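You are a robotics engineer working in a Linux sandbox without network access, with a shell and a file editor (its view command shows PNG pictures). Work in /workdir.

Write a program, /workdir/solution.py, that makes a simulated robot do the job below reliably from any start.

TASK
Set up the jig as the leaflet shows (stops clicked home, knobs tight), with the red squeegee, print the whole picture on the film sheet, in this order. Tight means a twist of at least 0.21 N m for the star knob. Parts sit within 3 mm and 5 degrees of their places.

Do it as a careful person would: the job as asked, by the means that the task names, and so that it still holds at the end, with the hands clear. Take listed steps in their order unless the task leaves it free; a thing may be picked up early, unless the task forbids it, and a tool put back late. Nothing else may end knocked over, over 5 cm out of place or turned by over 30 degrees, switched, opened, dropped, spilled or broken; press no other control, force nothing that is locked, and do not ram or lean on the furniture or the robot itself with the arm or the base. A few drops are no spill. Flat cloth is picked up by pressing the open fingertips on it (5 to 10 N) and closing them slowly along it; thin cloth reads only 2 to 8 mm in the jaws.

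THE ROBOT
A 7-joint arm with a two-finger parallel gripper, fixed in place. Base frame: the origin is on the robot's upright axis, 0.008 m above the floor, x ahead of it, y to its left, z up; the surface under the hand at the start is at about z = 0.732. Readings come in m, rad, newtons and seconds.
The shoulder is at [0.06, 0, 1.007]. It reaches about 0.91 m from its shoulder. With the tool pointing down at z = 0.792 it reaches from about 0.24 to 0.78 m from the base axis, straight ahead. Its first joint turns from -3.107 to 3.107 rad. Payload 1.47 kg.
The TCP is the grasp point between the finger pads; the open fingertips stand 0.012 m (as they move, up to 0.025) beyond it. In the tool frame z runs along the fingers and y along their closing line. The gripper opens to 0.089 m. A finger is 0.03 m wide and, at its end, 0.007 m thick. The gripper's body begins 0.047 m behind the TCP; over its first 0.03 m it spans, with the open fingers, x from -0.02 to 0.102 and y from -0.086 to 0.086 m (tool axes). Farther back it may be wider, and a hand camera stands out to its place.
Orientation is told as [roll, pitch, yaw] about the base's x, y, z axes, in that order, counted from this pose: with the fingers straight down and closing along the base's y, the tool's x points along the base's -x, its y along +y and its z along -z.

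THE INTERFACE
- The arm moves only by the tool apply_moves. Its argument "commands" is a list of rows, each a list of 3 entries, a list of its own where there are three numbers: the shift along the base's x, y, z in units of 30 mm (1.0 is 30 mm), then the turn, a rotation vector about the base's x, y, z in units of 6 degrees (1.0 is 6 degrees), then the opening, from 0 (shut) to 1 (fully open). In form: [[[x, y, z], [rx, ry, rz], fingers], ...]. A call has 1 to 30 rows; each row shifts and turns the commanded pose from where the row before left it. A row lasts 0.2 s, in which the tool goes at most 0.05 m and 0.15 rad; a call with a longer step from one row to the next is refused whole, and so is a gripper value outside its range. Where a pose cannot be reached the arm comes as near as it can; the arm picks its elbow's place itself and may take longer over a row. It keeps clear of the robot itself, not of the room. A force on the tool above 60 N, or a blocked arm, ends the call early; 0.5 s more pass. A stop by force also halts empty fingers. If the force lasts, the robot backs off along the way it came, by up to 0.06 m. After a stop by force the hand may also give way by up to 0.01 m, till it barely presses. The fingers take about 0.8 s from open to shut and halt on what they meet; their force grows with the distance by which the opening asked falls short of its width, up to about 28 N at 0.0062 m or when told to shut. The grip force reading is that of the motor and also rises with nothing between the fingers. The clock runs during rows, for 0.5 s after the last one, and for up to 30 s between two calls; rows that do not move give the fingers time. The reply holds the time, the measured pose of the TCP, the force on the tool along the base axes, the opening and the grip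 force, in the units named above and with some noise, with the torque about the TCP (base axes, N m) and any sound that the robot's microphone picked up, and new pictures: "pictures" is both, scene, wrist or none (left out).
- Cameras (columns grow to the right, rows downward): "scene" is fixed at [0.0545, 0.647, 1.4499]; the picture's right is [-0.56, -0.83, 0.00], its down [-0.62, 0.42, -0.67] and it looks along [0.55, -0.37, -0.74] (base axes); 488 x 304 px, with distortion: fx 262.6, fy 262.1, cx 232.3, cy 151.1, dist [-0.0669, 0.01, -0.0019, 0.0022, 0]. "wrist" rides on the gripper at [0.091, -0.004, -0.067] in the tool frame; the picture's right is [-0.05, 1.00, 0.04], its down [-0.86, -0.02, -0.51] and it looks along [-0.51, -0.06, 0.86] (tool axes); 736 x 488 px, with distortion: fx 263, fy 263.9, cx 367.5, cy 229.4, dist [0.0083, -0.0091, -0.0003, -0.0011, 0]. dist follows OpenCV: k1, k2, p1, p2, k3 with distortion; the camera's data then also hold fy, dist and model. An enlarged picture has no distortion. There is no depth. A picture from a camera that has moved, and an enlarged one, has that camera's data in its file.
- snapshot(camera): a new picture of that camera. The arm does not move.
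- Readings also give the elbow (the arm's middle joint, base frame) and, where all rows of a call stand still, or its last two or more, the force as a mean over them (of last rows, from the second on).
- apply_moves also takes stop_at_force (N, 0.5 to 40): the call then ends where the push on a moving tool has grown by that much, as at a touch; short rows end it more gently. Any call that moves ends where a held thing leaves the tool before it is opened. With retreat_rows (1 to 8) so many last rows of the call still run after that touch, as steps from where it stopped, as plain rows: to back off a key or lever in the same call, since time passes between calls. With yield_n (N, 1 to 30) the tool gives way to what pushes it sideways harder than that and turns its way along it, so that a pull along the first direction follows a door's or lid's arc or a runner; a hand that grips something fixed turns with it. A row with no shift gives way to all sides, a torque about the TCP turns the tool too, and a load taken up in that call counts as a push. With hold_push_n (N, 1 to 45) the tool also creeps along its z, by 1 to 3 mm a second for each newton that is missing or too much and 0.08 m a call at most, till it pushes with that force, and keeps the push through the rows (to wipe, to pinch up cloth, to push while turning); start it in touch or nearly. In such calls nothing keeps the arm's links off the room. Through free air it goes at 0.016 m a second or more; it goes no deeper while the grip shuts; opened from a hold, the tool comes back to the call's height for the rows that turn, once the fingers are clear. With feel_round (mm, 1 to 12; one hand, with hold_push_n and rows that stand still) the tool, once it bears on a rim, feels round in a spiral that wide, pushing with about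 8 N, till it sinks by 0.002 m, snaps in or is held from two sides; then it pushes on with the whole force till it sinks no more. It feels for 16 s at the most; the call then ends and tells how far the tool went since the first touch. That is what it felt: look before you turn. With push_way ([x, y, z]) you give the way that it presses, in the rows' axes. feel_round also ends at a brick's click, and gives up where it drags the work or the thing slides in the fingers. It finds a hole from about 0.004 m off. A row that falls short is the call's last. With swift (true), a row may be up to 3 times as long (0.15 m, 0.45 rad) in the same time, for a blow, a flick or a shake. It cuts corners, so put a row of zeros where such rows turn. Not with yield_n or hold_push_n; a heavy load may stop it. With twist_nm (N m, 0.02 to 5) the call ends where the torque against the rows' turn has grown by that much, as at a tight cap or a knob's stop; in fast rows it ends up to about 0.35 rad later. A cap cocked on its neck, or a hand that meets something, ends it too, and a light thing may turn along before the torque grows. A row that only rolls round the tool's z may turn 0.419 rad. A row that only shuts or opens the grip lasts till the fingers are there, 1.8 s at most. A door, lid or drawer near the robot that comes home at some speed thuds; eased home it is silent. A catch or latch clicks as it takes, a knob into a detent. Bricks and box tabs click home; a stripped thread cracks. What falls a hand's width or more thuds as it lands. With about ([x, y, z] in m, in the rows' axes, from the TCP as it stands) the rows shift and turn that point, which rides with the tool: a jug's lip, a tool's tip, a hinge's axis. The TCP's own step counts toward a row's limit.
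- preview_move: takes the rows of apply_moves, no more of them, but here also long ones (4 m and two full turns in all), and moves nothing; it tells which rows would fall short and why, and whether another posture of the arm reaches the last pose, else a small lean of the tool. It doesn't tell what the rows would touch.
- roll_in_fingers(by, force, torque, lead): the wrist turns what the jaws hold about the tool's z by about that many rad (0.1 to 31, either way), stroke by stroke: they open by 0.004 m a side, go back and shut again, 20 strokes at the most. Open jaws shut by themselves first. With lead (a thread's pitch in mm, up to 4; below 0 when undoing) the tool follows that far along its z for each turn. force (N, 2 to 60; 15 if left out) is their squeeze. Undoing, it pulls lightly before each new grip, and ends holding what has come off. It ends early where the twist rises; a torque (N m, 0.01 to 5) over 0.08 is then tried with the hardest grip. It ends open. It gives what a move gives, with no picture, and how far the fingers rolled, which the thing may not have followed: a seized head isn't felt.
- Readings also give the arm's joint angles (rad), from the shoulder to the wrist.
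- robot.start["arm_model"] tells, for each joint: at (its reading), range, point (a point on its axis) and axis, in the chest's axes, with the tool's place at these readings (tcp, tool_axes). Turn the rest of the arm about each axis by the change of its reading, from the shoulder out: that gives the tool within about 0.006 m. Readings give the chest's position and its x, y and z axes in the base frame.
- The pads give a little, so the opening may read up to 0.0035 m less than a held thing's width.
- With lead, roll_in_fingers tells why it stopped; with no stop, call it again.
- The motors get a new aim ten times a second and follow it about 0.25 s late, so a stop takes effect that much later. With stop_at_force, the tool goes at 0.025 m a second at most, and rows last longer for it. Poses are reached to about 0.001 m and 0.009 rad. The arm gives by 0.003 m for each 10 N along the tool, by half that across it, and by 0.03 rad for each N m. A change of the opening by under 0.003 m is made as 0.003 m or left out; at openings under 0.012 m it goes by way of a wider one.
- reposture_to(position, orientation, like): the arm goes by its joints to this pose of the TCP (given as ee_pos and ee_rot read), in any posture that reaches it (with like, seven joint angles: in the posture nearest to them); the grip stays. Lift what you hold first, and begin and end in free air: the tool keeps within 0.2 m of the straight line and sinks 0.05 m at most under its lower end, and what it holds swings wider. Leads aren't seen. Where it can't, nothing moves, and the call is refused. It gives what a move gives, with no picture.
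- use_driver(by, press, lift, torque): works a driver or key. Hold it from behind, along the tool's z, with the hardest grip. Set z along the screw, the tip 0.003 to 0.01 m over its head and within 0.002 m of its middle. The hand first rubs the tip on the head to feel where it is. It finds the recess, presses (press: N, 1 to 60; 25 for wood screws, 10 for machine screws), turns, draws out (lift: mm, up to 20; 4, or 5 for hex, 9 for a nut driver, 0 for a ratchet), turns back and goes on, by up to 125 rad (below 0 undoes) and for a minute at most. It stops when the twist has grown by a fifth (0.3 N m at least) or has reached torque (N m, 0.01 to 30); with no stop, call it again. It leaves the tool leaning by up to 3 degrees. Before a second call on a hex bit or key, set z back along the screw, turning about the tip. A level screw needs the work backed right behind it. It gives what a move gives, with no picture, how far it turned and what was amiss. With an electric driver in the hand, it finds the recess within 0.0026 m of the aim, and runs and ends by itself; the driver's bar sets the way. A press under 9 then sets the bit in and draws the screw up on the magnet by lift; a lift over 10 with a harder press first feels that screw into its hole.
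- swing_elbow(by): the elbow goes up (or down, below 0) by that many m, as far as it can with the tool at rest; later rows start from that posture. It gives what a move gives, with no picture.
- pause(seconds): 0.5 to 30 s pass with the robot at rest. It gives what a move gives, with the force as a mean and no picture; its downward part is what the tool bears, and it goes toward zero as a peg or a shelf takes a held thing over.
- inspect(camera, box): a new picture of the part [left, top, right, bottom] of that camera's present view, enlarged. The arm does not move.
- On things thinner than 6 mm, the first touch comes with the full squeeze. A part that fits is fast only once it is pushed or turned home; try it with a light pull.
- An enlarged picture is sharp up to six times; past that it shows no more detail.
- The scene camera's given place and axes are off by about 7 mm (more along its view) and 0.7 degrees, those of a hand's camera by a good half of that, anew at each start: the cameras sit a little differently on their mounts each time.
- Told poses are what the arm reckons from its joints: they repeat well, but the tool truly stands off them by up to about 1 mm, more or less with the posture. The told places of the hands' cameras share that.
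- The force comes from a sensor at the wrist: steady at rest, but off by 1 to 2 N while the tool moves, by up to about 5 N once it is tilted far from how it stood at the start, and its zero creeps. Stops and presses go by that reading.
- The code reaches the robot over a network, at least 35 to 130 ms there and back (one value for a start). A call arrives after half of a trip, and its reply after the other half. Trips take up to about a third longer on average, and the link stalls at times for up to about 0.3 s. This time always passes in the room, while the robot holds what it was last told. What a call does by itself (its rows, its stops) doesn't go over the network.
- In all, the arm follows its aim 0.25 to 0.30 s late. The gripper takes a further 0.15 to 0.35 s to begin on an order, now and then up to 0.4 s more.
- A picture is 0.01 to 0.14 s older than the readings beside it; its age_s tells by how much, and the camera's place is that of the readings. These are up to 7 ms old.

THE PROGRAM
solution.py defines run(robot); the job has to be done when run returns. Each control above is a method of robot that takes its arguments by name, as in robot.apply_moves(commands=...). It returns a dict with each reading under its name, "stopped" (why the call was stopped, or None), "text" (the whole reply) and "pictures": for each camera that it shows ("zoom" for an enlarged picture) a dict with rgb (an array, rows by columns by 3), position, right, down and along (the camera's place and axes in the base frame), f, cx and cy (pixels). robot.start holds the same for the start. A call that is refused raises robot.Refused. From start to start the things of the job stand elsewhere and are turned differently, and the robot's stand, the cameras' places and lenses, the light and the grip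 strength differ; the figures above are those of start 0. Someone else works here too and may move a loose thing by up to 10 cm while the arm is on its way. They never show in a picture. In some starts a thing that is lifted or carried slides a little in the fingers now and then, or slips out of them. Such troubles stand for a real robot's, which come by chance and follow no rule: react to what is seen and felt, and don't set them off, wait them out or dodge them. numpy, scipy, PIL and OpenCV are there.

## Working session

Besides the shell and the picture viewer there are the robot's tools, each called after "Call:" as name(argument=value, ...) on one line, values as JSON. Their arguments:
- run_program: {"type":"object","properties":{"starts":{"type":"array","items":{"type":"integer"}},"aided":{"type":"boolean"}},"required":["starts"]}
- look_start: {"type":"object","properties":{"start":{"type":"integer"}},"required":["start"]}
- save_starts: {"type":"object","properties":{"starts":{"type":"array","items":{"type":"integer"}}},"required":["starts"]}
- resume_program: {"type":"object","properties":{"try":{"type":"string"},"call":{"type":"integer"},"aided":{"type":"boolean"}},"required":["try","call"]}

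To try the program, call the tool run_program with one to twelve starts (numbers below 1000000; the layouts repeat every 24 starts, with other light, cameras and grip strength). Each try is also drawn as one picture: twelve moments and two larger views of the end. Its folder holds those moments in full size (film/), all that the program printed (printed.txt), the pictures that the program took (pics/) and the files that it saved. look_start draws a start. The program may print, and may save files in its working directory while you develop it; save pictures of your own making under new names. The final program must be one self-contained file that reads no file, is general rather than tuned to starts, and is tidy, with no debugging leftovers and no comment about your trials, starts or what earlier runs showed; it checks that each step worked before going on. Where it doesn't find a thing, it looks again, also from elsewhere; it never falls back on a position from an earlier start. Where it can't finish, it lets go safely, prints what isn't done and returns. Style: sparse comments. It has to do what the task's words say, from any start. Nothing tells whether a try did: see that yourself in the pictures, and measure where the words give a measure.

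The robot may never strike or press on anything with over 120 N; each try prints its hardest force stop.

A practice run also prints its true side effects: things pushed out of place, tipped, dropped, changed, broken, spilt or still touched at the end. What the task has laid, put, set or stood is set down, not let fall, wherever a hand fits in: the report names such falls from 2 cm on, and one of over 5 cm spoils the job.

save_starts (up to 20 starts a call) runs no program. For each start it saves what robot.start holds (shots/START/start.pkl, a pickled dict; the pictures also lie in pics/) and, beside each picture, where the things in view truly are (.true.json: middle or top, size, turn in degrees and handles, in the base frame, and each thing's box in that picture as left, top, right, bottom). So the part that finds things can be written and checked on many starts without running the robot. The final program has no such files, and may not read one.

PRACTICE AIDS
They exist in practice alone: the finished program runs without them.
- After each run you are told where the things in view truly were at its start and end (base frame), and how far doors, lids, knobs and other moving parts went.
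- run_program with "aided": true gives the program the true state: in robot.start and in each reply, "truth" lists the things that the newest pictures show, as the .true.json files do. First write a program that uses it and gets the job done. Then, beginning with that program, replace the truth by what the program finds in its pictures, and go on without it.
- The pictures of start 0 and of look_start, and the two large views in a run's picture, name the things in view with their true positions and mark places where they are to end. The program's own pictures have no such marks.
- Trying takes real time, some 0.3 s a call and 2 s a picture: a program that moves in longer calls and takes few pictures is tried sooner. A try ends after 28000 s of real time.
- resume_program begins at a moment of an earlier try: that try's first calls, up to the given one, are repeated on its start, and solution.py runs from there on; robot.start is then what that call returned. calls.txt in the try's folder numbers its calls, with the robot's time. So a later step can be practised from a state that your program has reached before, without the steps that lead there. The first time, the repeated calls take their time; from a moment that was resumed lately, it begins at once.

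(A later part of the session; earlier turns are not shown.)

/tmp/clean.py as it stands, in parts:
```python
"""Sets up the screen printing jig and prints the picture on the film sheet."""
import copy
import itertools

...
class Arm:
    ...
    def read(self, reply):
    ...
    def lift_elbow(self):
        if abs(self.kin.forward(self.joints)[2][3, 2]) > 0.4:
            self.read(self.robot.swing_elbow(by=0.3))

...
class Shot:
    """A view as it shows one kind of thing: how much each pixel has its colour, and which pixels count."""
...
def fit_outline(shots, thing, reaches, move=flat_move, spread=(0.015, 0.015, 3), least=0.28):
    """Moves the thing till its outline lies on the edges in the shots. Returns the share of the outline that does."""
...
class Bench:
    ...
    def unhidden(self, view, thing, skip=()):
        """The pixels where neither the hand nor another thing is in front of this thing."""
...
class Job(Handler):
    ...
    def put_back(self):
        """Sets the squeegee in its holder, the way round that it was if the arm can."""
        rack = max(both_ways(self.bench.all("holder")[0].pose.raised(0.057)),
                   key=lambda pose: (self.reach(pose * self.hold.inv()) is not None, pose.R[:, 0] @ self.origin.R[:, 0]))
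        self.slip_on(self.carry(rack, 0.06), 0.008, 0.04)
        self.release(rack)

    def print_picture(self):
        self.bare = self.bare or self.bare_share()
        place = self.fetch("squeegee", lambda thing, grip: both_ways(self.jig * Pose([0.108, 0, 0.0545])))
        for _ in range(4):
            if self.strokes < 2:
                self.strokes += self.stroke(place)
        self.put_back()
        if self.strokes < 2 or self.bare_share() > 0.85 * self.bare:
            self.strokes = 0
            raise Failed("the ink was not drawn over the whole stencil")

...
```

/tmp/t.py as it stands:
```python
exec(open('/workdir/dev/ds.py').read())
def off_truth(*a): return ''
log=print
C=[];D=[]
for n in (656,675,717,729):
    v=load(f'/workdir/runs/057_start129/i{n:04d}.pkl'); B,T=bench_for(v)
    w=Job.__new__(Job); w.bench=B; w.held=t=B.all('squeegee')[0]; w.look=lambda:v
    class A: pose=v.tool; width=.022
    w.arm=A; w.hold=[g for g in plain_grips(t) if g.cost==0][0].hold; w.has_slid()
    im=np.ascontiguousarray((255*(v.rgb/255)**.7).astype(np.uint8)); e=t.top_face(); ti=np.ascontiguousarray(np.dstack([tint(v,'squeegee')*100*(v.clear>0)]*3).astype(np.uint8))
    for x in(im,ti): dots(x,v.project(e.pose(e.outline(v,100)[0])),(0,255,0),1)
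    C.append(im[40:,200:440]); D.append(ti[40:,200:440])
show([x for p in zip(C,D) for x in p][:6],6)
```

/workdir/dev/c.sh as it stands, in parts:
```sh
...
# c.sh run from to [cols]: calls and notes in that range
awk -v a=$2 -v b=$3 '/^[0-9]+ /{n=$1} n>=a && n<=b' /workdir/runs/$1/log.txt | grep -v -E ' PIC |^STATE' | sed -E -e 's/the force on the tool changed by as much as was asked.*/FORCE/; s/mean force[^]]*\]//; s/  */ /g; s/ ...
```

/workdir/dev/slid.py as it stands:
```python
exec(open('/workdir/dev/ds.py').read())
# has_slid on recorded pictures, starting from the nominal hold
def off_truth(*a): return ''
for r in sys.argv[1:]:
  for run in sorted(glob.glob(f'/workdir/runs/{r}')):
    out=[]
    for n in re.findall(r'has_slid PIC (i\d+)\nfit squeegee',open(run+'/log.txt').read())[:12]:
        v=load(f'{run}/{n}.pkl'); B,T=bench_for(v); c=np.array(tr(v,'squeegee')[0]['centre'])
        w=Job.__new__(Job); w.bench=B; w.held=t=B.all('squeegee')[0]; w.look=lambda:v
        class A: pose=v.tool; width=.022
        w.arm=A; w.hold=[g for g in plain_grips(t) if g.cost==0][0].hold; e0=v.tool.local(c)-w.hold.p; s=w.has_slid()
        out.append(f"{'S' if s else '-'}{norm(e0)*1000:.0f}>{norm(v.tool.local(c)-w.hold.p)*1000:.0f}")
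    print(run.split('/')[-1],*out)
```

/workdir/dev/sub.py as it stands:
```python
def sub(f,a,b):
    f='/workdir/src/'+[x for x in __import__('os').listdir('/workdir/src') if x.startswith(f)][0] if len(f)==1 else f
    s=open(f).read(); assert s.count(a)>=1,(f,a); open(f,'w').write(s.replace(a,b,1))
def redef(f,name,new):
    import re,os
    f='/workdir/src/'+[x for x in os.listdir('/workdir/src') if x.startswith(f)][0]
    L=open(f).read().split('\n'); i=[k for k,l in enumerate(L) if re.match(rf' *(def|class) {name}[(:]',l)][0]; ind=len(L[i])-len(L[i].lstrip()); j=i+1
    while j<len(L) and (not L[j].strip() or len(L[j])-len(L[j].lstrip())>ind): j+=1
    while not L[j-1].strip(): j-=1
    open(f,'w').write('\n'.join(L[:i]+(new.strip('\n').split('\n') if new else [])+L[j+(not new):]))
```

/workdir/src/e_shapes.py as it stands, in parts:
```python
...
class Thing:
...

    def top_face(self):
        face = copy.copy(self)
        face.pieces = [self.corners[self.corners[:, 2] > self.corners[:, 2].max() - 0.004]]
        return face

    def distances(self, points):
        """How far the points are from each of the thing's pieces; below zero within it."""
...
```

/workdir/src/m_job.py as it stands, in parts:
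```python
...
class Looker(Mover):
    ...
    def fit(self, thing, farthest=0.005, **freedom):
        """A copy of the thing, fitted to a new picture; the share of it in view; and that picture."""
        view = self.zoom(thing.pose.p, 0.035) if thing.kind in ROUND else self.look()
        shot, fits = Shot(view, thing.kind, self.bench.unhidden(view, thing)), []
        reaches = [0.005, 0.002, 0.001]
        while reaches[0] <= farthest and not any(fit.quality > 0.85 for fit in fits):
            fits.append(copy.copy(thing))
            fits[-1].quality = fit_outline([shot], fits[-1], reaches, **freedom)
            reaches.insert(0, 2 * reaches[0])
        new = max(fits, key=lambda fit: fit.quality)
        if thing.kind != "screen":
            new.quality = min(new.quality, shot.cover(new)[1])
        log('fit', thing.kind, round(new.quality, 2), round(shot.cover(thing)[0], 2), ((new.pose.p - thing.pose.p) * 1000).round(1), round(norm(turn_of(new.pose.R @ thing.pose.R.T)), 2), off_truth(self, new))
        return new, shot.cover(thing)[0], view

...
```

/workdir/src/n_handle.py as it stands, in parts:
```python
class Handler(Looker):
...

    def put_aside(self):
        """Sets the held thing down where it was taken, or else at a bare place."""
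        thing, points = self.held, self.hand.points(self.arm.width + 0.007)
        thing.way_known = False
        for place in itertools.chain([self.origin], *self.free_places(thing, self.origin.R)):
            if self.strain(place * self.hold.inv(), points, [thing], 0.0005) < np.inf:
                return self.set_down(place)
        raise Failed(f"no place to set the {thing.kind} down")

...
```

View /workdir/v/a.png

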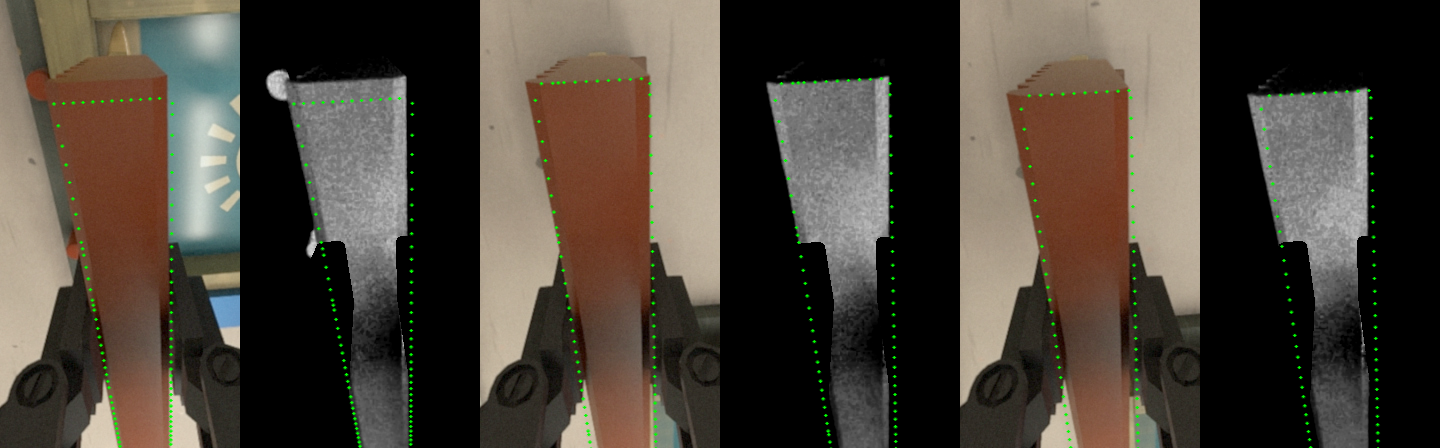

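```bash
cd /workdir && python3 - <<'EOF'
exec(open('/workdir/dev/sub.py').read())
sub('m','''shot, fits = Shot(view, thing.kind, self.bench.unhidden(view, thing)), []''','''shot, fits = Shot(view, thing.kind, self.bench.unhidden(view, thing, [self.held])), []''')
EOF
python3 dev/slid.py '057_start129' 050_start127; n=$(grep -n "^749 " runs/057_start129/log.txt | cut -d: -f1); tail -n +$n runs/057_start129/log.txt | grep -v "glide\|climb\|snap\|inspect\|let_go/jaws\|let_go/rise\|hover" | sed 's/print_picture\///; s/ T \[[^]]*\]//; s/ q \[[^]]*\]//; s/mean force.*\]//; s/command=/n/' | cut -c1-150 | head -70
```

```text
057_start129 -1>1 -1>1 -2>2 S1>4 -1>1 S4>3 S4>1 S1>5 S1>5 S1>2 S1>4 -1>1
050_start127 S9>1 S8>1 S8>1 -0>0 -1>1 -1>1 -1>1 S17>11 S17>11 S17>8 -28>28 -28>28
749 let_go/put_aside/set_down/carry/has_slid PIC i0749
fit squeegee 0.76 0.83 [ -0.1 -10.8  -1.1] 0.02 TRUE-off tool [ 0.9  0.4 -2.5] tilt 91
slid 0.011406650739535265 TRUE-off tool [11.7 -0.4 -1.5] tilt 91
753 let_go/put_aside/set_down/carry/has_slid PIC i0753
fit squeegee 0.77 0.88 [ 0.5 -0.8 -0.2] 0.0 TRUE-off tool [ 0.7  1.2 -2.8] tilt 91
slid 0.0008183574558662421 TRUE-off tool [ 1.5  0.6 -2.6] tilt 91
754 1765s let_go/put_aside/set_down/press/through  n23 stop_at=4 p [ 147.  -304.2  125.7] r [0.009, -0.016, 1.49] F [-1.4  0.8 -0.8] w22.1 g28.4 stopp
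755 1767s let_go/put_aside/set_down/release/jaws  n1 p [ 146.9 -304.3  125.8] r [0.009, -0.014, 1.49] F [-1.7  0.9  0.1] w31.6 g0.1 
756 1768s let_go/put_aside/set_down/release/rise/through  n6 p [ 146.7 -304.   170.9] r [0.009, -0.014, 1.49] F [-1.4  1.  -0.1] w31.6 g0.1 
760 find/look_down PIC i0760
761 find/refit PIC i0761
fit squeegee 0.8 1.0 [ 9.6 13.9  0. ] 0.06 TRUE-off jig [-5.5 -7.6 22. ] tilt 96
763 1778s take/travel/jaws  n1 p [ 157.3 -286.8  118.5] r [0.037, -0.004, 1.543] F [-1.4  0.7 -0.3] w35.6 g0.1 
765 take/recheck PIC i0765
fit squeegee 0.4 1.0 [ 0.4 -0.2  0. ] 0.06 TRUE-off jig [-5.9 -7.4 22. ] tilt 96
FAILED print_picture the squeegee is not where it was
774 find/look_down PIC i0774
775 find/refit PIC i0775
fit squeegee 0.76 1.0 [4.3 2.2 0. ] 0.08 TRUE-off jig [ -9.6 -10.2  22. ] tilt 96
777 1791s take/travel/jaws  n1 p [ 156.  -284.4  119. ] r [-0.039, 0.002, 1.561] F [-1.6  0.7 -0.1] w35.6 g0.1 
779 1794s take/through  n9 stop_at=6 p [ 155.8 -284.7   93.2] r [-0.037, 0.002, 1.56] F [-2.7  1.6 -0.7] w36.1 g0.8 stopped in row 8: the force on the
FAILED print_picture the fingers met something beside the squeegee
788 find/look_down PIC i0788
789 find/refit PIC i0789
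fit squeegee 0.76 1.0 [1.1 2.  0. ] 0.04 TRUE-off jig [ -9.6 -12.1  22. ] tilt 95
791 1808s take/travel/jaws  n1 p [ 156.1 -282.6  118.3] r [0.049, 0.002, -1.543] F [-1.6  0.7 -0.1] w36.1 g0.0 
793 take/recheck PIC i0793
fit squeegee 0.69 1.0 [-2.  -4.9  0. ] 0.02 TRUE-off jig [-8.  -7.1 22. ] tilt 95
794 1812s take/through  n9 stop_at=6 p [ 155.6 -282.6   89.5] r [0.043, 0.003, -1.547] F [-3.9  1.7 -1.2] w36.4 g1.2 stopped in row 8: the force on th
FAILED print_picture the fingers met something beside the squeegee
802 find/look_down PIC i0802
803 find/refit PIC i0803
fit squeegee 0.73 1.0 [-12.7  -0.8   0. ] 0.14 TRUE-off jig [  3.  -10.3  22. ] tilt 94
805 1826s take/travel/jaws  n1 p [ 147.  -291.9  123.6] r [0.007, -0.501, 1.464] F [-1.6  0.8 -0.1] w36.4 g0.0 
807 1829s take/through  n9 stop_at=6 p [ 148.  -291.3   97.4] r [0.007, -0.496, 1.464] F [-1.8  1.8  1.3] w36.4 g0.0 stopped in row 8: the force on th
FAILED print_picture the fingers met something beside the squeegee
816 find/look_down PIC i0816
817 find/refit PIC i0817
fit squeegee 0.77 1.0 [ 6.4 -0.3  0. ] 0.1 TRUE-off jig [ -3.4 -10.6  22. ] tilt 93
819 1843s take/travel/jaws  n1 p [ 154.2 -276.7  123.6] r [-0.014, -0.503, -1.56] F [-1.4  0.8  0. ] w36.4 g0.0 
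821 take/recheck PIC i0821
fit squeegee 0.59 0.67 [-0.7 -2.7  0. ] 0.01 TRUE-off jig [-2.9 -7.8 22. ] tilt 93
822 1846s take/through  n9 stop_at=6 p [ 153.2 -276.8   85.5] r [-0.014, -0.503, -1.56] F [-1.2  0.6  0.2] w36.4 g0.1
823 1848s take/jaws  n1 p [ 149.6 -277.7   85.6] r [-0.03, -0.501, -1.567] F [-7.2  2.1  2.7] w22.4 g27.8 
827 put_back/carry/has_slid PIC i0827
fit squeegee 0.77 0.88 [ -0.9 -12.3  18.4] 0.29 TRUE-off tool [ 0.1 -0.1 -3.5] tilt 90
slid 0.043624088765195204 TRUE-off tool [-19.5   0.  -13.7] tilt 90
831 put_back/carry/has_slid PIC i0831
fit squeegee 0.72 0.8 [-0.2  0.5 -0. ] 0.0 TRUE-off tool [-0.7  0.4 -3.1] tilt 90
slid 0.00048251563287401295 TRUE-off tool [-0.3  0.1 -3.2] tilt 90
832 1859s put_back/slip_on/press/through  n18 stop_at=4 p [ 145.5 -289.5   70. ] r [0.0, -0.211, -1.653] F [-1.7  0.7 -2.1] w22.1 g28.2 stopped in row
slip_on -0.0012878072474977742
833 1860s put_back/release/jaws  n1 p [ 146.1 -289.9   69.8] r [0.0, -0.211, -1.651] F [-1.5  0.8  0.1] w31.6 g0.1 
834 1862s put_back/release/rise/through  n6 p [ 145.3 -289.7  114.8] r [0.0, -0.212, -1.653] F [-1.4  0.6 -0.1] w31.6 g0.0 
839 bare_share/look_down PIC i0839
bare 0.483905
>> The jig is set up and the picture is printed.
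```

```bash
cd /workdir && cp src_057/n_handle.py src/n_handle.py && python3 - <<'EOF'
exec(open('/workdir/dev/sub.py').read())
sub('m','''self.bench.unhidden(view, thing, [self.held])), []''','''self.bench.unhidden(view, thing)), []''')
sub('m','''            fits.append(copy.copy(thing))
            fits[-1].quality = fit_outline([shot], fits[-1], reaches, **freedom)
''','''            for pieces in shapes:
                fits.append(Thing(thing.kind, thing.pose))
                fits[-1].pieces = pieces
                fits[-1].quality = fit_outline([shot], fits[-1], reaches, **freedom)
''')
sub('m','''        reaches = [0.005, 0.002, 0.001]
        while''','''        reaches, shapes = [0.005, 0.002, 0.001], [thing.pieces]
        if thing is self.held and thing.kind == "squeegee":
            shapes.append([thing.corners[thing.corners[:, 2] > 0.04]])  # Its end may be too pale to show beside its top.
        while''')
sub('e','''    def top_face(self):
        face = copy.copy(self)
        face.pieces = [self.corners[self.corners[:, 2] > self.corners[:, 2].max() - 0.004]]
        return face

''','')
EOF
python3 dev/slid.py '057_*' '050_*'; sed -i 's/^log=print/log=print\nF=fit_outline\ndef fit_outline(s,t,*a,**k):\n    p=t.pose; q=F(s,t,*a,**k); print("  ",len(t.pieces[0]),round(q,2),((t.pose.p-p.p)*1000).round(1),round(norm(turn_of(t.pose.R@p.R.T)),2)); return q/; s/e=t.top_face()/e=t/' /tmp/t.py; python3 /tmp/t.py
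```

```text
057_start127 -1>1 -1>1 -1>1
057_start128 -2>2 -2>2 -2>2
057_start129 -1>1 -1>1 -2>2 S1>4 S1>4 S4>3 S4>1 S1>5 S1>5 S1>3 S1>4 -1>1
057_start134 -1>1 -0>0 -1>1
057_start2015 -1>1 -0>0 -1>1
057_start2017 -1>1 -0>0 -1>1
057_start2020 -1>1 -1>1 -1>1
057_start2032 -1>1 -1>1 -1>1
057_start2033 -1>1 -1>1 -1>1
057_start2060 -1>1 -0>0 -1>1
057_start2093 -1>1 -0>0 -1>1
057_start2096 -2>2 -2>2 -1>1
050_start122 -2>2 -1>1 -1>1
050_start126 -1>1 -1>1 -1>1
050_start127 S9>1 S8>1 S8>1 -0>0 -1>1 -1>1 -1>1 S17>1 S17>0 S17>1 -28>28 -28>28
050_start128
050_start129
050_start132 -1>1 -0>0 -1>1
050_start133 -1>1 -0>0 -1>1
050_start134
050_start135 -0>0 -0>0 -1>1
050_start136 -1>1 -1>1 -1>1
050_start138 -0>0 -1>1 -0>0
050_start139 -1>1 -1>1 -1>1
   24 0.74 [ 0.8  0.4 -1.2] 0.01
   8 0.96 [ 0.8 -0.3 -1.2] 0.01
fit squeegee 0.86 0.83 [ 0.8 -0.3 -1.2] 0.01 
slid 0.0021618669720239706 
   24 0.6 [ 0.3 -0.6 -2.1] 0.03
   8 0.86 [-0.  -2.4 -2.5] 0.05
fit squeegee 0.84 0.83 [-0.  -2.4 -2.5] 0.05 
slid 0.006943657391153733 
   24 0.69 [ 0.7 -0.2 -2.7] 0.05
   8 0.9 [ 0.6 -1.8 -3. ] 0.06
fit squeegee 0.85 0.83 [ 0.6 -1.8 -3. ] 0.06 
slid 0.008324219719312607 
   24 0.68 [ 0.6  0.7 -3. ] 0.05
   8 0.7 [ 0.4 -2.2 -2.8] 0.05
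   24 0.64 [ 0.8  1.1 -2.2] 0.03
   8 0.88 [ 0.4 -0.7 -3.1] 0.05
fit squeegee 0.84 0.83 [ 0.4 -0.7 -3.1] 0.05 
slid 0.00735880220693206 
```

```bash
cd /workdir && python3 - <<'EOF'
exec(open('/workdir/dev/sub.py').read())
sub('p','''    def print_picture(self):''','''    def put_aside(self):
        if self.held.kind == "squeegee" and self.origin.R[2, 2] > 0.9:
            with contextlib.suppress(Failed):
                return self.put_back()
        return super().put_aside()

    def print_picture(self):''')
sub('b','''            self.read(self.robot.swing_elbow(by=0.3))''','''            with contextlib.suppress(self.robot.Refused):
                self.read(self.robot.swing_elbow(by=0.3))''')
sub('a','''import copy
''','''import contextlib
import copy
''')
EOF
grep -n "def release" -A7 src/n_handle.py | head -9; python3 dev/final.py /tmp/clean.py && dev/build.sh dev/full.py && rm -rf src_058 && cp -r src src_058
```

```text
125:    def release(self, place):
126-        thing = self.held
127-        self.arm.jaws(self.arm.width + 0.009)
128-        thing.pose, thing.fallen, self.held = place, False, None
129-        self.arm.rise(0.045)
130-        return thing
131-
132-    def set_down(self, place, look=True):
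undefined set()
unused []
lines 2174 longest 136
```

Call:
run_program(starts=[241,243,244,245,247,250,251,252,258,259,261,262], aided=true)

```text
start 241: the program ran to its end; ended at 897 s after 455 calls; force stops 0; side effects: none; picture: runs/058_start241/film.png
truly, at the start (base frame, m): teal printing screen middle [0.556, 0.544, 0.762], turned -3.0 degrees; brass spacer middle [0.552, -0.195, 0.763], turned -121.0 degrees; brass spacer middle [0.482, -0.368, 0.763], turned -81.0 degrees; brass spacer middle [0.685, -0.064, 0.763], turned 177.0 degrees; brass spacer middle [0.52, -0.097, 0.763], turned 80.0 degrees; clamp bar middle [0.782, -0.122, 0.754], turned -176.0 degrees; clamp bar middle [0.681, -0.347, 0.754], turned 75.0 degrees; register stop middle [0.447, -0.116, 0.758], turned -34.0 degrees; register stop middle [0.63, -0.118, 0.758], turned 166.0 degrees; register stop middle [0.589, -0.128, 0.758], turned 38.0 degrees; star knob middle [0.626, -0.406, 0.763], turned 105.0 degrees; star knob middle [0.454, -0.181, 0.763], turned -128.0 degrees; star knob middle [0.614, -0.192, 0.763], turned 169.0 degrees; star knob middle [0.679, -0.154, 0.763], turned -23.0 degrees; red squeegee middle [0.734, -0.168, 0.807], turned -88.0 degrees; film sheet middle [0.569, 0.126, 0.768], its own corners [[0.456, 0.206, 0.768], [0.463, 0.036, 0.768], [0.683, 0.045, 0.768], [0.676, 0.215, 0.768]], 100% lying open
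truly, at the end (base frame, m): teal printing screen middle [0.578, 0.127, 0.782], turned -88.0 degrees; brass spacer middle [0.668, 0.003, 0.781], turned -179.0 degrees; brass spacer middle [0.498, -0.004, 0.781], turned -110.0 degrees; clamp bar middle [0.805, -0.193, 0.754], turned -173.0 degrees; clamp bar middle [0.573, 0.253, 0.799], turned 92.0 degrees; register stop middle [0.728, 0.192, 0.778], turned 116.0 degrees; register stop middle [0.733, 0.072, 0.778], turned 153.0 degrees; star knob middle [0.626, -0.406, 0.763], turned 105.0 degrees; star knob middle [0.454, -0.181, 0.763], turned -128.0 degrees; star knob middle [0.614, -0.192, 0.763], turned 169.0 degrees; star knob middle [0.679, -0.154, 0.763], turned -23.0 degrees; red squeegee middle [0.734, -0.168, 0.807], turned -88.0 degrees; film sheet middle [0.569, 0.126, 0.768], its own corners [[0.456, 0.206, 0.768], [0.463, 0.036, 0.768], [0.683, 0.045, 0.768], [0.676, 0.215, 0.768]], 100% lying open; leaflet middle [0.947, 0.172, 0.879], turned -78.0 degrees
Not done (no way to take the bar): bar 2, screen at its stops, knob 1, knob 2, knob 3, knob 4, print

start 243: the program ran to its end; ended at 1676 s after 679 calls; force stops 0; side effects: none; picture: runs/058_start243/film.png
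truly, at the start (base frame, m): teal printing screen middle [0.118, 0.649, 0.749], turned 120.0 degrees; brass spacer middle [0.534, 0.103, 0.75], turned -16.0 degrees; brass spacer middle [0.409, 0.151, 0.75], turned 72.0 degrees; brass spacer middle [0.434, 0.076, 0.75], turned -125.0 degrees; brass spacer middle [0.567, 0.258, 0.75], turned -38.0 degrees; clamp bar middle [0.592, 0.046, 0.741], turned -50.0 degrees; clamp bar middle [0.726, 0.01, 0.741], turned 128.0 degrees; register stop middle [0.58, 0.289, 0.744], turned -95.0 degrees; register stop middle [0.72, 0.317, 0.744], turned 57.0 degrees; register stop middle [0.557, 0.422, 0.744], turned 68.0 degrees; star knob middle [0.52, 0.321, 0.749], turned -103.0 degrees; star knob middle [0.739, 0.189, 0.749], turned 104.0 degrees; star knob middle [0.406, 0.203, 0.749], turned 123.0 degrees; star knob middle [0.476, 0.175, 0.749], turned 2.0 degrees; red squeegee middle [0.645, 0.285, 0.793], turned -45.0 degrees; film sheet middle [0.324, 0.387, 0.754], its own corners [[0.186, 0.368, 0.754], [0.308, 0.248, 0.754], [0.462, 0.405, 0.754], [0.341, 0.525, 0.754]], 100% lying open
truly, at the end (base frame, m): teal printing screen middle [0.329, 0.392, 0.769], turned -44.0 degrees; clamp bar middle [0.239, 0.482, 0.785], turned -45.0 degrees; clamp bar middle [0.42, 0.303, 0.785], turned 135.0 degrees; register stop middle [0.395, 0.544, 0.765], turned 166.0 degrees; register stop middle [0.48, 0.46, 0.765], turned 129.0 degrees; star knob middle [0.18, 0.421, 0.803], turned -165.0 degrees; star knob middle [0.361, 0.243, 0.803], turned 45.0 degrees; star knob middle [0.299, 0.542, 0.803], turned 76.0 degrees; star knob middle [0.48, 0.364, 0.803], turned 41.0 degrees; red squeegee middle [0.646, 0.285,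 0.793], turned -45.0 degrees; film sheet middle [0.324, 0.387, 0.754], its own corners [[0.186, 0.368, 0.754], [0.308, 0.248, 0.754], [0.462, 0.405, 0.754], [0.341, 0.525, 0.754]], 100% lying open; leaflet middle [0.617, 0.643, 0.859], turned -49.0 degrees
The jig is set up and the picture is printed.

start 244: the program ran to its end; ended at 1671 s after 682 calls; force stops 0; side effects: none; picture: runs/058_start244/film.png
truly, at the start (base frame, m): teal printing screen middle [0.072, 0.71, 0.746], turned -69.0 degrees; brass spacer middle [0.403, 0.147, 0.747], turned 42.0 degrees; brass spacer middle [0.592, 0.461, 0.747], turned -28.0 degrees; brass spacer middle [0.717, 0.233, 0.747], turned 23.0 degrees; brass spacer middle [0.702, 0.382, 0.747], turned -81.0 degrees; clamp bar middle [0.548, 0.184, 0.738], turned -63.0 degrees; clamp bar middle [0.728, 0.146, 0.738], turned -52.0 degrees; register stop middle [0.536, 0.257, 0.741], turned -28.0 degrees; register stop middle [0.605, 0.096, 0.741], turned 102.0 degrees; register stop middle [0.427, 0.308, 0.741], turned 66.0 degrees; star knob middle [0.672, 0.423, 0.746], turned -54.0 degrees; star knob middle [0.652, 0.16, 0.746], turned 128.0 degrees; star knob middle [0.524, 0.38, 0.746], turned -56.0 degrees; star knob middle [0.501, 0.318, 0.746], turned -162.0 degrees; red squeegee middle [0.639, 0.358, 0.79], turned -40.0 degrees; film sheet middle [0.311, 0.435, 0.752], its own corners [[0.175, 0.406, 0.751], [0.305, 0.296, 0.752], [0.447, 0.464, 0.751], [0.317, 0.574, 0.752]], 100% lying open
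truly, at the end (base frame, m): teal printing screen middle [0.316, 0.442, 0.766], turned -40.0 degrees; clamp bar middle [0.22, 0.524, 0.783], turned -40.0 degrees; clamp bar middle [0.414, 0.36, 0.783], turned -40.0 degrees; register stop middle [0.461, 0.52, 0.762], turned 170.0 degrees; register stop middle [0.37, 0.597, 0.762], turned -16.0 degrees; star knob middle [0.468, 0.424, 0.8], turned -131.0 degrees; star knob middle [0.358, 0.294, 0.8], turned 161.0 degrees; star knob middle [0.164, 0.458, 0.8], turned -10.0 degrees; star knob middle [0.274, 0.588, 0.8], turned -167.0 degrees; red squeegee middle [0.639, 0.358, 0.79], turned -40.0 degrees; film sheet middle [0.311, 0.435, 0.752], its own corners [[0.175, 0.406, 0.751], [0.305, 0.296, 0.752], [0.447, 0.464, 0.751], [0.317, 0.574, 0.752]], 100% lying open; leaflet middle [0.595, 0.711, 0.87], turned -47.0 degrees
The jig is set up and the picture is printed.

start 245: the program ran to its end; ended at 3494 s after 1750 calls; force stops 0; side effects: pj knob0 on the floor; picture: runs/058_start245/film.png
truly, at the start (base frame, m): teal printing screen middle [0.013, 0.747, 0.744], turned -132.0 degrees; brass spacer middle [0.467, 0.151, 0.745], turned -30.0 degrees; brass spacer middle [0.608, 0.007, 0.745], turned -100.0 degrees; brass spacer middle [0.546, 0.431, 0.745], turned 141.0 degrees; brass spacer middle [0.401, 0.213, 0.745], turned -116.0 degrees; clamp bar middle [0.565, 0.182, 0.736], turned -45.0 degrees; clamp bar middle [0.659, 0.163, 0.736], turned -51.0 degrees; register stop middle [0.44, 0.299, 0.74], turned 124.0 degrees; register stop middle [0.355, 0.209, 0.74], turned 160.0 degrees; register stop middle [0.662, 0.397, 0.74], turned 58.0 degrees; star knob middle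 [0.355, 0.168, 0.745], turned -136.0 degrees; star knob middle [0.469, 0.264, 0.745], turned -88.0 degrees; star knob middle [0.407, 0.273, 0.745], turned 37.0 degrees; star knob middle [0.523, 0.316, 0.745], turned -132.0 degrees; red squeegee middle [0.63, 0.351, 0.789], turned -39.0 degrees; film sheet middle [0.301, 0.423, 0.75], its own corners [[0.166, 0.392, 0.75], [0.297, 0.284, 0.75], [0.437, 0.454, 0.75], [0.305, 0.562, 0.75]], 100% lying open
truly, at the end (base frame, m): teal printing screen middle [0.305, 0.429, 0.764], turned -39.0 degrees; clamp bar middle [0.208, 0.51, 0.781], turned -40.0 degrees; clamp bar middle [0.405, 0.349, 0.781], turned -40.0 degrees; register stop middle [0.45, 0.51, 0.76], turned -47.0 degrees; register stop middle [0.357, 0.586, 0.76], turned -169.0 degrees; star knob middle [0.458, 0.414, 0.799], turned -12.0 degrees; star knob middle [0.262, 0.575, 0.799], turned 111.0 degrees; star knob middle [0.154, 0.444, 0.799], turned -159.0 degrees; red squeegee middle [0.63, 0.351, 0.789], turned -39.0 degrees; film sheet middle [0.301, 0.423, 0.75], its own corners [[0.166, 0.392, 0.75], [0.297, 0.284, 0.75], [0.437, 0.454, 0.75], [0.305, 0.562, 0.75]], 100% lying open; leaflet middle [0.562, 0.654, 0.862], turned -41.0 degrees
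Not done (no knob is clearly seen): knob 4, print

start 247: the program ran to its end; ended at 1741 s after 747 calls; force stops 0; side effects: none; picture: runs/058_start247/film.png
truly, at the start (base frame, m): teal printing screen middle [0.198, 0.696, 0.745], turned 118.0 degrees; brass spacer middle [0.646, 0.14, 0.746], turned -58.0 degrees; brass spacer middle [0.685, 0.385, 0.746], turned 111.0 degrees; brass spacer middle [0.532, 0.076, 0.746], turned 137.0 degrees; brass spacer middle [0.537, 0.275, 0.746], turned -93.0 degrees; clamp bar middle [0.663, 0.049, 0.737], turned -35.0 degrees; clamp bar middle [0.79, 0.061, 0.737], turned -45.0 degrees; register stop middle [0.444, 0.092, 0.74], turned -156.0 degrees; register stop middle [0.582, 0.09, 0.74], turned -81.0 degrees; register stop middle [0.207, 0.311, 0.74], turned 143.0 degrees; star knob middle [0.574, 0.308, 0.745], turned 96.0 degrees; star knob middle [0.56, 0.172, 0.745], turned 79.0 degrees; star knob middle [0.814, 0.27, 0.745], turned 111.0 degrees; star knob middle [0.464, 0.186, 0.745], turned 106.0 degrees; red squeegee middle [0.692, 0.273, 0.789], turned -44.0 degrees; film sheet middle [0.37, 0.372, 0.75], its own corners [[0.233, 0.352, 0.75], [0.355, 0.234, 0.75], [0.508, 0.392, 0.75], [0.386, 0.51, 0.75]], 100% lying open
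truly, at the end (base frame, m): teal printing screen middle [0.377, 0.377, 0.765], turned -44.0 degrees; clamp bar middle [0.285, 0.466, 0.781], turned -44.0 degrees; clamp bar middle [0.468, 0.289, 0.781], turned -44.0 degrees; register stop middle [0.44, 0.53, 0.761], turned 135.0 degrees; register stop middle [0.526, 0.446, 0.761], turned -48.0 degrees; star knob middle [0.226, 0.405, 0.799], turned 16.0 degrees; star knob middle [0.526, 0.35, 0.799], turned 74.0 degrees; star knob middle [0.408, 0.228, 0.799], turned -142.0 degrees; star knob middle [0.344, 0.527, 0.799], turned 166.0 degrees; red squeegee middle [0.693, 0.273, 0.789], turned -44.0 degrees; film sheet middle [0.37, 0.372, 0.75], its own corners [[0.233, 0.352, 0.75], [0.355, 0.234, 0.75], [0.508, 0.392, 0.75], [0.386, 0.51, 0.75]], 100% lying open
The jig is set up and the picture is printed.

start 250: the program ran to its end; ended at 1854 s after 820 calls; force stops 0; side effects: none; picture: runs/058_start250/film.png
truly, at the start (base frame, m): teal printing screen middle [0.176, 0.786, 0.752], turned -94.0 degrees; brass spacer middle [0.56, -0.04, 0.753], turned 33.0 degrees; brass spacer middle [0.402, 0.156, 0.753], turned 39.0 degrees; brass spacer middle [0.763, 0.23, 0.753], turned -173.0 degrees; brass spacer middle [0.683, 0.308, 0.753], turned 11.0 degrees; clamp bar middle [0.518, 0.102, 0.744], turned -62.0 degrees; clamp bar middle [0.668, -0.018, 0.744], turned 162.0 degrees; register stop middle [0.752, 0.283, 0.748], turned 99.0 degrees; register stop middle [0.509, 0.271, 0.748], turned -32.0 degrees; register stop middle [0.645, 0.19, 0.748], turned -31.0 degrees; star knob middle [0.484, -0.011, 0.753], turned -75.0 degrees; star knob middle [0.47, 0.168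, 0.753], turned 25.0 degrees; star knob middle [0.455, 0.241, 0.753], turned 2.0 degrees; star knob middle [0.572, 0.448, 0.753], turned 173.0 degrees; red squeegee middle [0.636, 0.273, 0.797], turned -51.0 degrees; film sheet middle [0.33, 0.412, 0.758], its own corners [[0.191, 0.41, 0.758], [0.297, 0.277, 0.758], [0.469, 0.415, 0.758], [0.363, 0.547, 0.758]], 100% lying open
truly, at the end (base frame, m): teal printing screen middle [0.336, 0.417, 0.772], turned -51.0 degrees; clamp bar middle [0.257, 0.517, 0.789], turned -52.0 degrees; clamp bar middle [0.416, 0.318, 0.789], turned 129.0 degrees; register stop middle [0.493, 0.466, 0.769], turned 169.0 degrees; register stop middle [0.418, 0.56, 0.769], turned -85.0 degrees; star knob middle [0.349, 0.265, 0.807], turned -22.0 degrees; star knob middle [0.482, 0.371, 0.807], turned 39.0 degrees; star knob middle [0.323, 0.57, 0.807], turned 2.0 degrees; star knob middle [0.19, 0.464, 0.807], turned -172.0 degrees; red squeegee middle [0.637, 0.274, 0.797], turned -51.0 degrees; film sheet middle [0.33, 0.412, 0.758], its own corners [[0.191, 0.41, 0.758], [0.297, 0.277, 0.758], [0.469, 0.415, 0.758], [0.363, 0.547, 0.758]], 100% lying open; leaflet middle [0.654, 0.601, 0.878], turned -58.0 degrees
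The jig is set up and the picture is printed.

start 251: the program ran to its end; ended at 2062 s after 913 calls; force stops 0; side effects: none; picture: runs/058_start251/film.png
truly, at the start (base frame, m): teal printing screen middle [0.11, 0.667, 0.749], turned -19.0 degrees; brass spacer middle [0.534, 0.305, 0.75], turned 65.0 degrees; brass spacer middle [0.468, 0.176, 0.75], turned -88.0 degrees; brass spacer middle [0.453, 0.228, 0.75], turned 90.0 degrees; brass spacer middle [0.427, 0.044, 0.75], turned -89.0 degrees; clamp bar middle [0.57, 0.074, 0.741], turned -32.0 degrees; clamp bar middle [0.622, 0.02, 0.741], turned -40.0 degrees; register stop middle [0.677, -0.009, 0.745], turned 95.0 degrees; register stop middle [0.495, 0.455, 0.745], turned -59.0 degrees; register stop middle [0.34, 0.131, 0.745], turned -114.0 degrees; star knob middle [0.492, 0.107, 0.75], turned 4.0 degrees; star knob middle [0.395, 0.11, 0.75], turned 22.0 degrees; star knob middle [0.626, 0.37, 0.75], turned -4.0 degrees; star knob middle [0.492, 0.508, 0.75], turned 145.0 degrees; red squeegee middle [0.625, 0.281, 0.794], turned -44.0 degrees; film sheet middle [0.303, 0.379, 0.755], its own corners [[0.165, 0.358, 0.755], [0.288, 0.24, 0.755], [0.44, 0.399, 0.755], [0.318, 0.517, 0.755]], 100% lying open
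truly, at the end (base frame, m): teal printing screen middle [0.308, 0.384, 0.769], turned -44.0 degrees; clamp bar middle [0.217, 0.474, 0.786], turned -44.0 degrees; clamp bar middle [0.4, 0.297, 0.786], turned -44.0 degrees; register stop middle [0.371, 0.537, 0.765], turned 8.0 degrees; register stop middle [0.458, 0.454, 0.765], turned -24.0 degrees; star knob middle [0.459, 0.358, 0.804], turned 46.0 degrees; star knob middle [0.276, 0.534, 0.804], turned 45.0 degrees; star knob middle [0.341, 0.235, 0.804], turned -14.0 degrees; star knob middle [0.158, 0.411, 0.804], turned 125.0 degrees; red squeegee middle [0.626, 0.281, 0.794], turned -44.0 degrees; film sheet middle [0.303, 0.379, 0.755], its own corners [[0.165, 0.358, 0.755], [0.288, 0.24, 0.755], [0.44, 0.399, 0.755], [0.318, 0.517, 0.755]], 100% lying open
The jig is set up and the picture is printed.

start 252: the program ran to its end; ended at 1670 s after 684 calls; force stops 0; side effects: none; picture: runs/058_start252/film.png
truly, at the start (base frame, m): teal printing screen middle [0.399, 0.47, 0.758], turned -85.0 degrees; brass spacer middle [0.417, -0.184, 0.759], turned 38.0 degrees; brass spacer middle [0.547, -0.053, 0.759], turned 115.0 degrees; brass spacer middle [0.649, -0.067, 0.759], turned -138.0 degrees; brass spacer middle [0.467, -0.15, 0.759], turned 77.0 degrees; clamp bar middle [0.448, -0.271, 0.75], turned -93.0 degrees; clamp bar middle [0.47, -0.408, 0.75], turned 107.0 degrees; register stop middle [0.279, 0.17, 0.753], turned 132.0 degrees; register stop middle [0.332, -0.209, 0.753], turned -35.0 degrees; register stop middle [0.529, -0.193, 0.753], turned 118.0 degrees; star knob middle [0.386, -0.138, 0.758], turned 90.0 degrees; star knob middle [0.342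, -0.081, 0.758], turned -15.0 degrees; star knob middle [0.736, -0.054, 0.758], turned 171.0 degrees; star knob middle [0.457, -0.109, 0.758], turned 144.0 degrees; red squeegee middle [0.618, -0.162, 0.802], turned -86.0 degrees; film sheet middle [0.444, 0.127, 0.764], its own corners [[0.328, 0.204, 0.764], [0.34, 0.034, 0.764], [0.56, 0.05, 0.764], [0.548, 0.219, 0.764]], 100% lying open
truly, at the end (base frame, m): teal printing screen middle [0.452, 0.128, 0.778], turned -86.0 degrees; clamp bar middle [0.444, 0.254, 0.795], turned -86.0 degrees; clamp bar middle [0.462, 0.001, 0.795], turned 94.0 degrees; register stop middle [0.609, 0.078, 0.774], turned 38.0 degrees; register stop middle [0.601, 0.198, 0.774], turned -65.0 degrees; star knob middle [0.376, -0.005, 0.812], turned 68.0 degrees; star knob middle [0.546, 0.007, 0.812], turned -60.0 degrees; star knob middle [0.358, 0.248, 0.812], turned -146.0 degrees; star knob middle [0.528, 0.26, 0.812], turned 144.0 degrees; film sheet middle [0.444, 0.127, 0.764], its own corners [[0.328, 0.204, 0.764], [0.34, 0.034, 0.764], [0.56, 0.05, 0.764], [0.548, 0.219, 0.764]], 100% lying open; leaflet middle [0.792, 0.244, 0.884], turned -80.0 degrees
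The jig is set up and the picture is printed.

start 258: the program ran to its end; ended at 1693 s after 680 calls; force stops 0; side effects: none; picture: runs/058_start258/film.png
truly, at the start (base frame, m): teal printing screen middle [0.064, 0.729, 0.743], turned 153.0 degrees; brass spacer middle [0.538, 0.314, 0.744], turned -43.0 degrees; brass spacer middle [0.45, 0.253, 0.744], turned 91.0 degrees; brass spacer middle [0.64, 0.247, 0.744], turned 8.0 degrees; brass spacer middle [0.337, 0.202, 0.744], turned 81.0 degrees; clamp bar middle [0.517, 0.176, 0.735], turned -44.0 degrees; clamp bar middle [0.58, 0.096, 0.735], turned -52.0 degrees; register stop middle [0.596, 0.417, 0.739], turned 111.0 degrees; register stop middle [0.208, 0.222, 0.739], turned 155.0 degrees; register stop middle [0.449, 0.541, 0.739], turned 96.0 degrees; star knob middle [0.71, 0.11, 0.744], turned 139.0 degrees; star knob middle [0.696, 0.043, 0.744], turned 149.0 degrees; star knob middle [0.711, 0.234, 0.744], turned 175.0 degrees; star knob middle [0.502, 0.254, 0.744], turned -97.0 degrees; red squeegee middle [0.602, 0.339, 0.788], turned -41.0 degrees; film sheet middle [0.275, 0.418, 0.749], its own corners [[0.139, 0.39, 0.749], [0.268, 0.279, 0.749], [0.411, 0.446, 0.749], [0.282, 0.557, 0.749]], 100% lying open
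truly, at the end (base frame, m): teal printing screen middle [0.28, 0.423, 0.763], turned -40.0 degrees; clamp bar middle [0.185, 0.507, 0.78], turned -40.0 degrees; clamp bar middle [0.377, 0.341, 0.78], turned -40.0 degrees; register stop middle [0.335, 0.579, 0.759], turned -32.0 degrees; register stop middle [0.426, 0.501, 0.759], turned -38.0 degrees; star knob middle [0.432, 0.406, 0.798], turned 170.0 degrees; star knob middle [0.321, 0.277, 0.798], turned 113.0 degrees; star knob middle [0.129, 0.442, 0.798], turned -100.0 degrees; star knob middle [0.239, 0.571, 0.798], turned -100.0 degrees; red squeegee middle [0.603, 0.339, 0.788], turned -41.0 degrees; film sheet middle [0.275, 0.418, 0.749], its own corners [[0.139, 0.39, 0.749], [0.268, 0.279, 0.749], [0.411, 0.446, 0.749], [0.282, 0.557, 0.749]], 100% lying open; leaflet middle [0.6, 0.626, 0.869], turned -42.0 degrees
The jig is set up and the picture is printed.

start 259: the program ran to its end; ended at 1682 s after 682 calls; force stops 0; side effects: none; picture: runs/058_start259/film.png
truly, at the start (base frame, m): teal printing screen middle [0.218, 0.663, 0.75], turned 137.0 degrees; brass spacer middle [0.521, 0.143, 0.751], turned 136.0 degrees; brass spacer middle [0.472, -0.014, 0.751], turned 130.0 degrees; brass spacer middle [0.592, 0.078, 0.751], turned 110.0 degrees; brass spacer middle [0.351, 0.13, 0.751], turned 3.0 degrees; clamp bar middle [0.626, 0.015, 0.742], turned 127.0 degrees; clamp bar middle [0.821, -0.083, 0.742], turned 129.0 degrees; register stop middle [0.478, 0.057, 0.746], turned -35.0 degrees; register stop middle [0.762, 0.249, 0.746], turned 14.0 degrees; register stop middle [0.696, -0.067, 0.746], turned -162.0 degrees; star knob middle [0.533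, 0.067, 0.751], turned -107.0 degrees; star knob middle [0.57, 0.131, 0.751], turned -110.0 degrees; star knob middle [0.581, 0.229, 0.751], turned -149.0 degrees; star knob middle [0.814, 0.118, 0.751], turned 112.0 degrees; red squeegee middle [0.717, 0.181, 0.795], turned -50.0 degrees; film sheet middle [0.408, 0.313, 0.756], its own corners [[0.269, 0.308, 0.756], [0.378, 0.178, 0.756], [0.547, 0.319, 0.756], [0.438, 0.449, 0.756]], 100% lying open
truly, at the end (base frame, m): teal printing screen middle [0.415, 0.319, 0.77], turned -50.0 degrees; clamp bar middle [0.333, 0.417, 0.787], turned 130.0 degrees; clamp bar middle [0.495, 0.222, 0.787], turned -50.0 degrees; register stop middle [0.57, 0.371, 0.767], turned 153.0 degrees; register stop middle [0.494, 0.463, 0.767], turned 11.0 degrees; star knob middle [0.561, 0.275, 0.805], turned -111.0 degrees; star knob middle [0.267, 0.362, 0.805], turned -82.0 degrees; star knob middle [0.398, 0.471, 0.805], turned 94.0 degrees; star knob middle [0.43, 0.167, 0.805], turned 129.0 degrees; red squeegee middle [0.718, 0.182, 0.795], turned -50.0 degrees; film sheet middle [0.408, 0.313, 0.756], its own corners [[0.269, 0.308, 0.756], [0.378, 0.178, 0.756], [0.547, 0.319, 0.756], [0.438, 0.449, 0.756]], 100% lying open; leaflet middle [0.667, 0.521, 0.872], turned -36.0 degrees
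The jig is set up and the picture is printed.

start 261: the program ran to its end; ended at 1781 s after 696 calls; force stops 0; side effects: none; picture: runs/058_start261/film.png
truly, at the start (base frame, m): teal printing screen middle [0.094, 0.684, 0.752], turned 176.0 degrees; brass spacer middle [0.548, 0.463, 0.753], turned 98.0 degrees; brass spacer middle [0.734, 0.044, 0.753], turned -106.0 degrees; brass spacer middle [0.482, 0.186, 0.753], turned 61.0 degrees; brass spacer middle [0.696, 0.377, 0.753], turned -12.0 degrees; clamp bar middle [0.526, 0.133, 0.744], turned -41.0 degrees; clamp bar middle [0.634, -0.002, 0.744], turned -36.0 degrees; register stop middle [0.603, 0.042, 0.748], turned 43.0 degrees; register stop middle [0.455, 0.268, 0.748], turned 52.0 degrees; star knob middle [0.505, 0.254, 0.753], turned -150.0 degrees; star knob middle [0.549, 0.292, 0.753], turned -160.0 degrees; star knob middle [0.629, -0.102, 0.753], turned 52.0 degrees; star knob middle [0.238, 0.243, 0.753], turned 63.0 degrees; red squeegee middle [0.641, 0.278, 0.797], turned -47.0 degrees; film sheet middle [0.324, 0.391, 0.758], its own corners [[0.185, 0.377, 0.758], [0.302, 0.253, 0.758], [0.462, 0.405, 0.758], [0.345, 0.528, 0.758]], 100% lying open; leaflet middle [0.586, 0.604, 0.868], turned -45.0 degrees
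truly, at the end (base frame, m): teal printing screen middle [0.329, 0.396, 0.772], turned -46.0 degrees; clamp bar middle [0.243, 0.489, 0.789], turned -46.0 degrees; clamp bar middle [0.417, 0.305, 0.789], turned -46.0 degrees; register stop middle [0.4, 0.545, 0.768], turned 114.0 degrees; register stop middle [0.482, 0.458, 0.768], turned -37.0 degrees; star knob middle [0.479, 0.362, 0.806], turned 165.0 degrees; star knob middle [0.18, 0.43, 0.806], turned 70.0 degrees; star knob middle [0.355, 0.246, 0.806], turned 47.0 degrees; star knob middle [0.304, 0.547, 0.806], turned -137.0 degrees; red squeegee middle [0.641, 0.278, 0.797], turned -46.0 degrees; film sheet middle [0.324, 0.391, 0.758], its own corners [[0.185, 0.377, 0.758], [0.302, 0.253, 0.758], [0.462, 0.405, 0.758], [0.345, 0.528, 0.758]], 100% lying open; leaflet middle [0.586, 0.604, 0.868], turned -45.0 degrees
The jig is set up and the picture is printed.

start 262: the program ran to its end; ended at 1790 s after 740 calls; force stops 0; side effects: none; picture: runs/058_start262/film.png
truly, at the start (base frame, m): teal printing screen middle [0.14, 0.722, 0.749], turned -105.0 degrees; brass spacer middle [0.596, 0.365, 0.75], turned 176.0 degrees; brass spacer middle [0.717, -0.025, 0.75], turned -78.0 degrees; brass spacer middle [0.526, 0.147, 0.75], turned 33.0 degrees; clamp bar middle [0.625, 0.101, 0.741], turned -48.0 degrees; clamp bar middle [0.701, 0.063, 0.741], turned -50.0 degrees; register stop middle [0.604, 0.164, 0.744], turned -3.0 degrees; register stop middle [0.616, 0.262, 0.744], turned 122.0 degrees; register stop middle [0.621, 0.221, 0.744], turned -25.0 degrees; star knob middle [0.328, 0.231, 0.749], turned 43.0 degrees; star knob middle [0.488, 0.233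, 0.749], turned -49.0 degrees; star knob middle [0.568, 0.22, 0.749], turned 160.0 degrees; star knob middle [0.565, 0.14, 0.749], turned 143.0 degrees; red squeegee middle [0.711, 0.306, 0.793], turned -45.0 degrees; film sheet middle [0.39, 0.408, 0.754], its own corners [[0.252, 0.39, 0.754], [0.373, 0.27, 0.754], [0.528, 0.427, 0.754], [0.407, 0.546, 0.754]], 100% lying open
truly, at the end (base frame, m): teal printing screen middle [0.396, 0.414, 0.769], turned -45.0 degrees; clamp bar middle [0.306, 0.504, 0.786], turned -45.0 degrees; clamp bar middle [0.486, 0.325, 0.786], turned -45.0 degrees; register stop middle [0.546, 0.481, 0.765], turned -102.0 degrees; register stop middle [0.461, 0.565, 0.765], turned -78.0 degrees; star knob middle [0.365, 0.564, 0.803], turned 44.0 degrees; star knob middle [0.246, 0.443, 0.803], turned -165.0 degrees; star knob middle [0.546, 0.385, 0.803], turned 165.0 degrees; star knob middle [0.426, 0.264, 0.803], turned 166.0 degrees; red squeegee middle [0.71, 0.307, 0.793], turned -45.0 degrees; film sheet middle [0.39, 0.408, 0.754], its own corners [[0.252, 0.39, 0.754], [0.373, 0.27, 0.754], [0.528, 0.427, 0.754], [0.407, 0.546, 0.754]], 100% lying open
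The jig is set up and the picture is printed.
```

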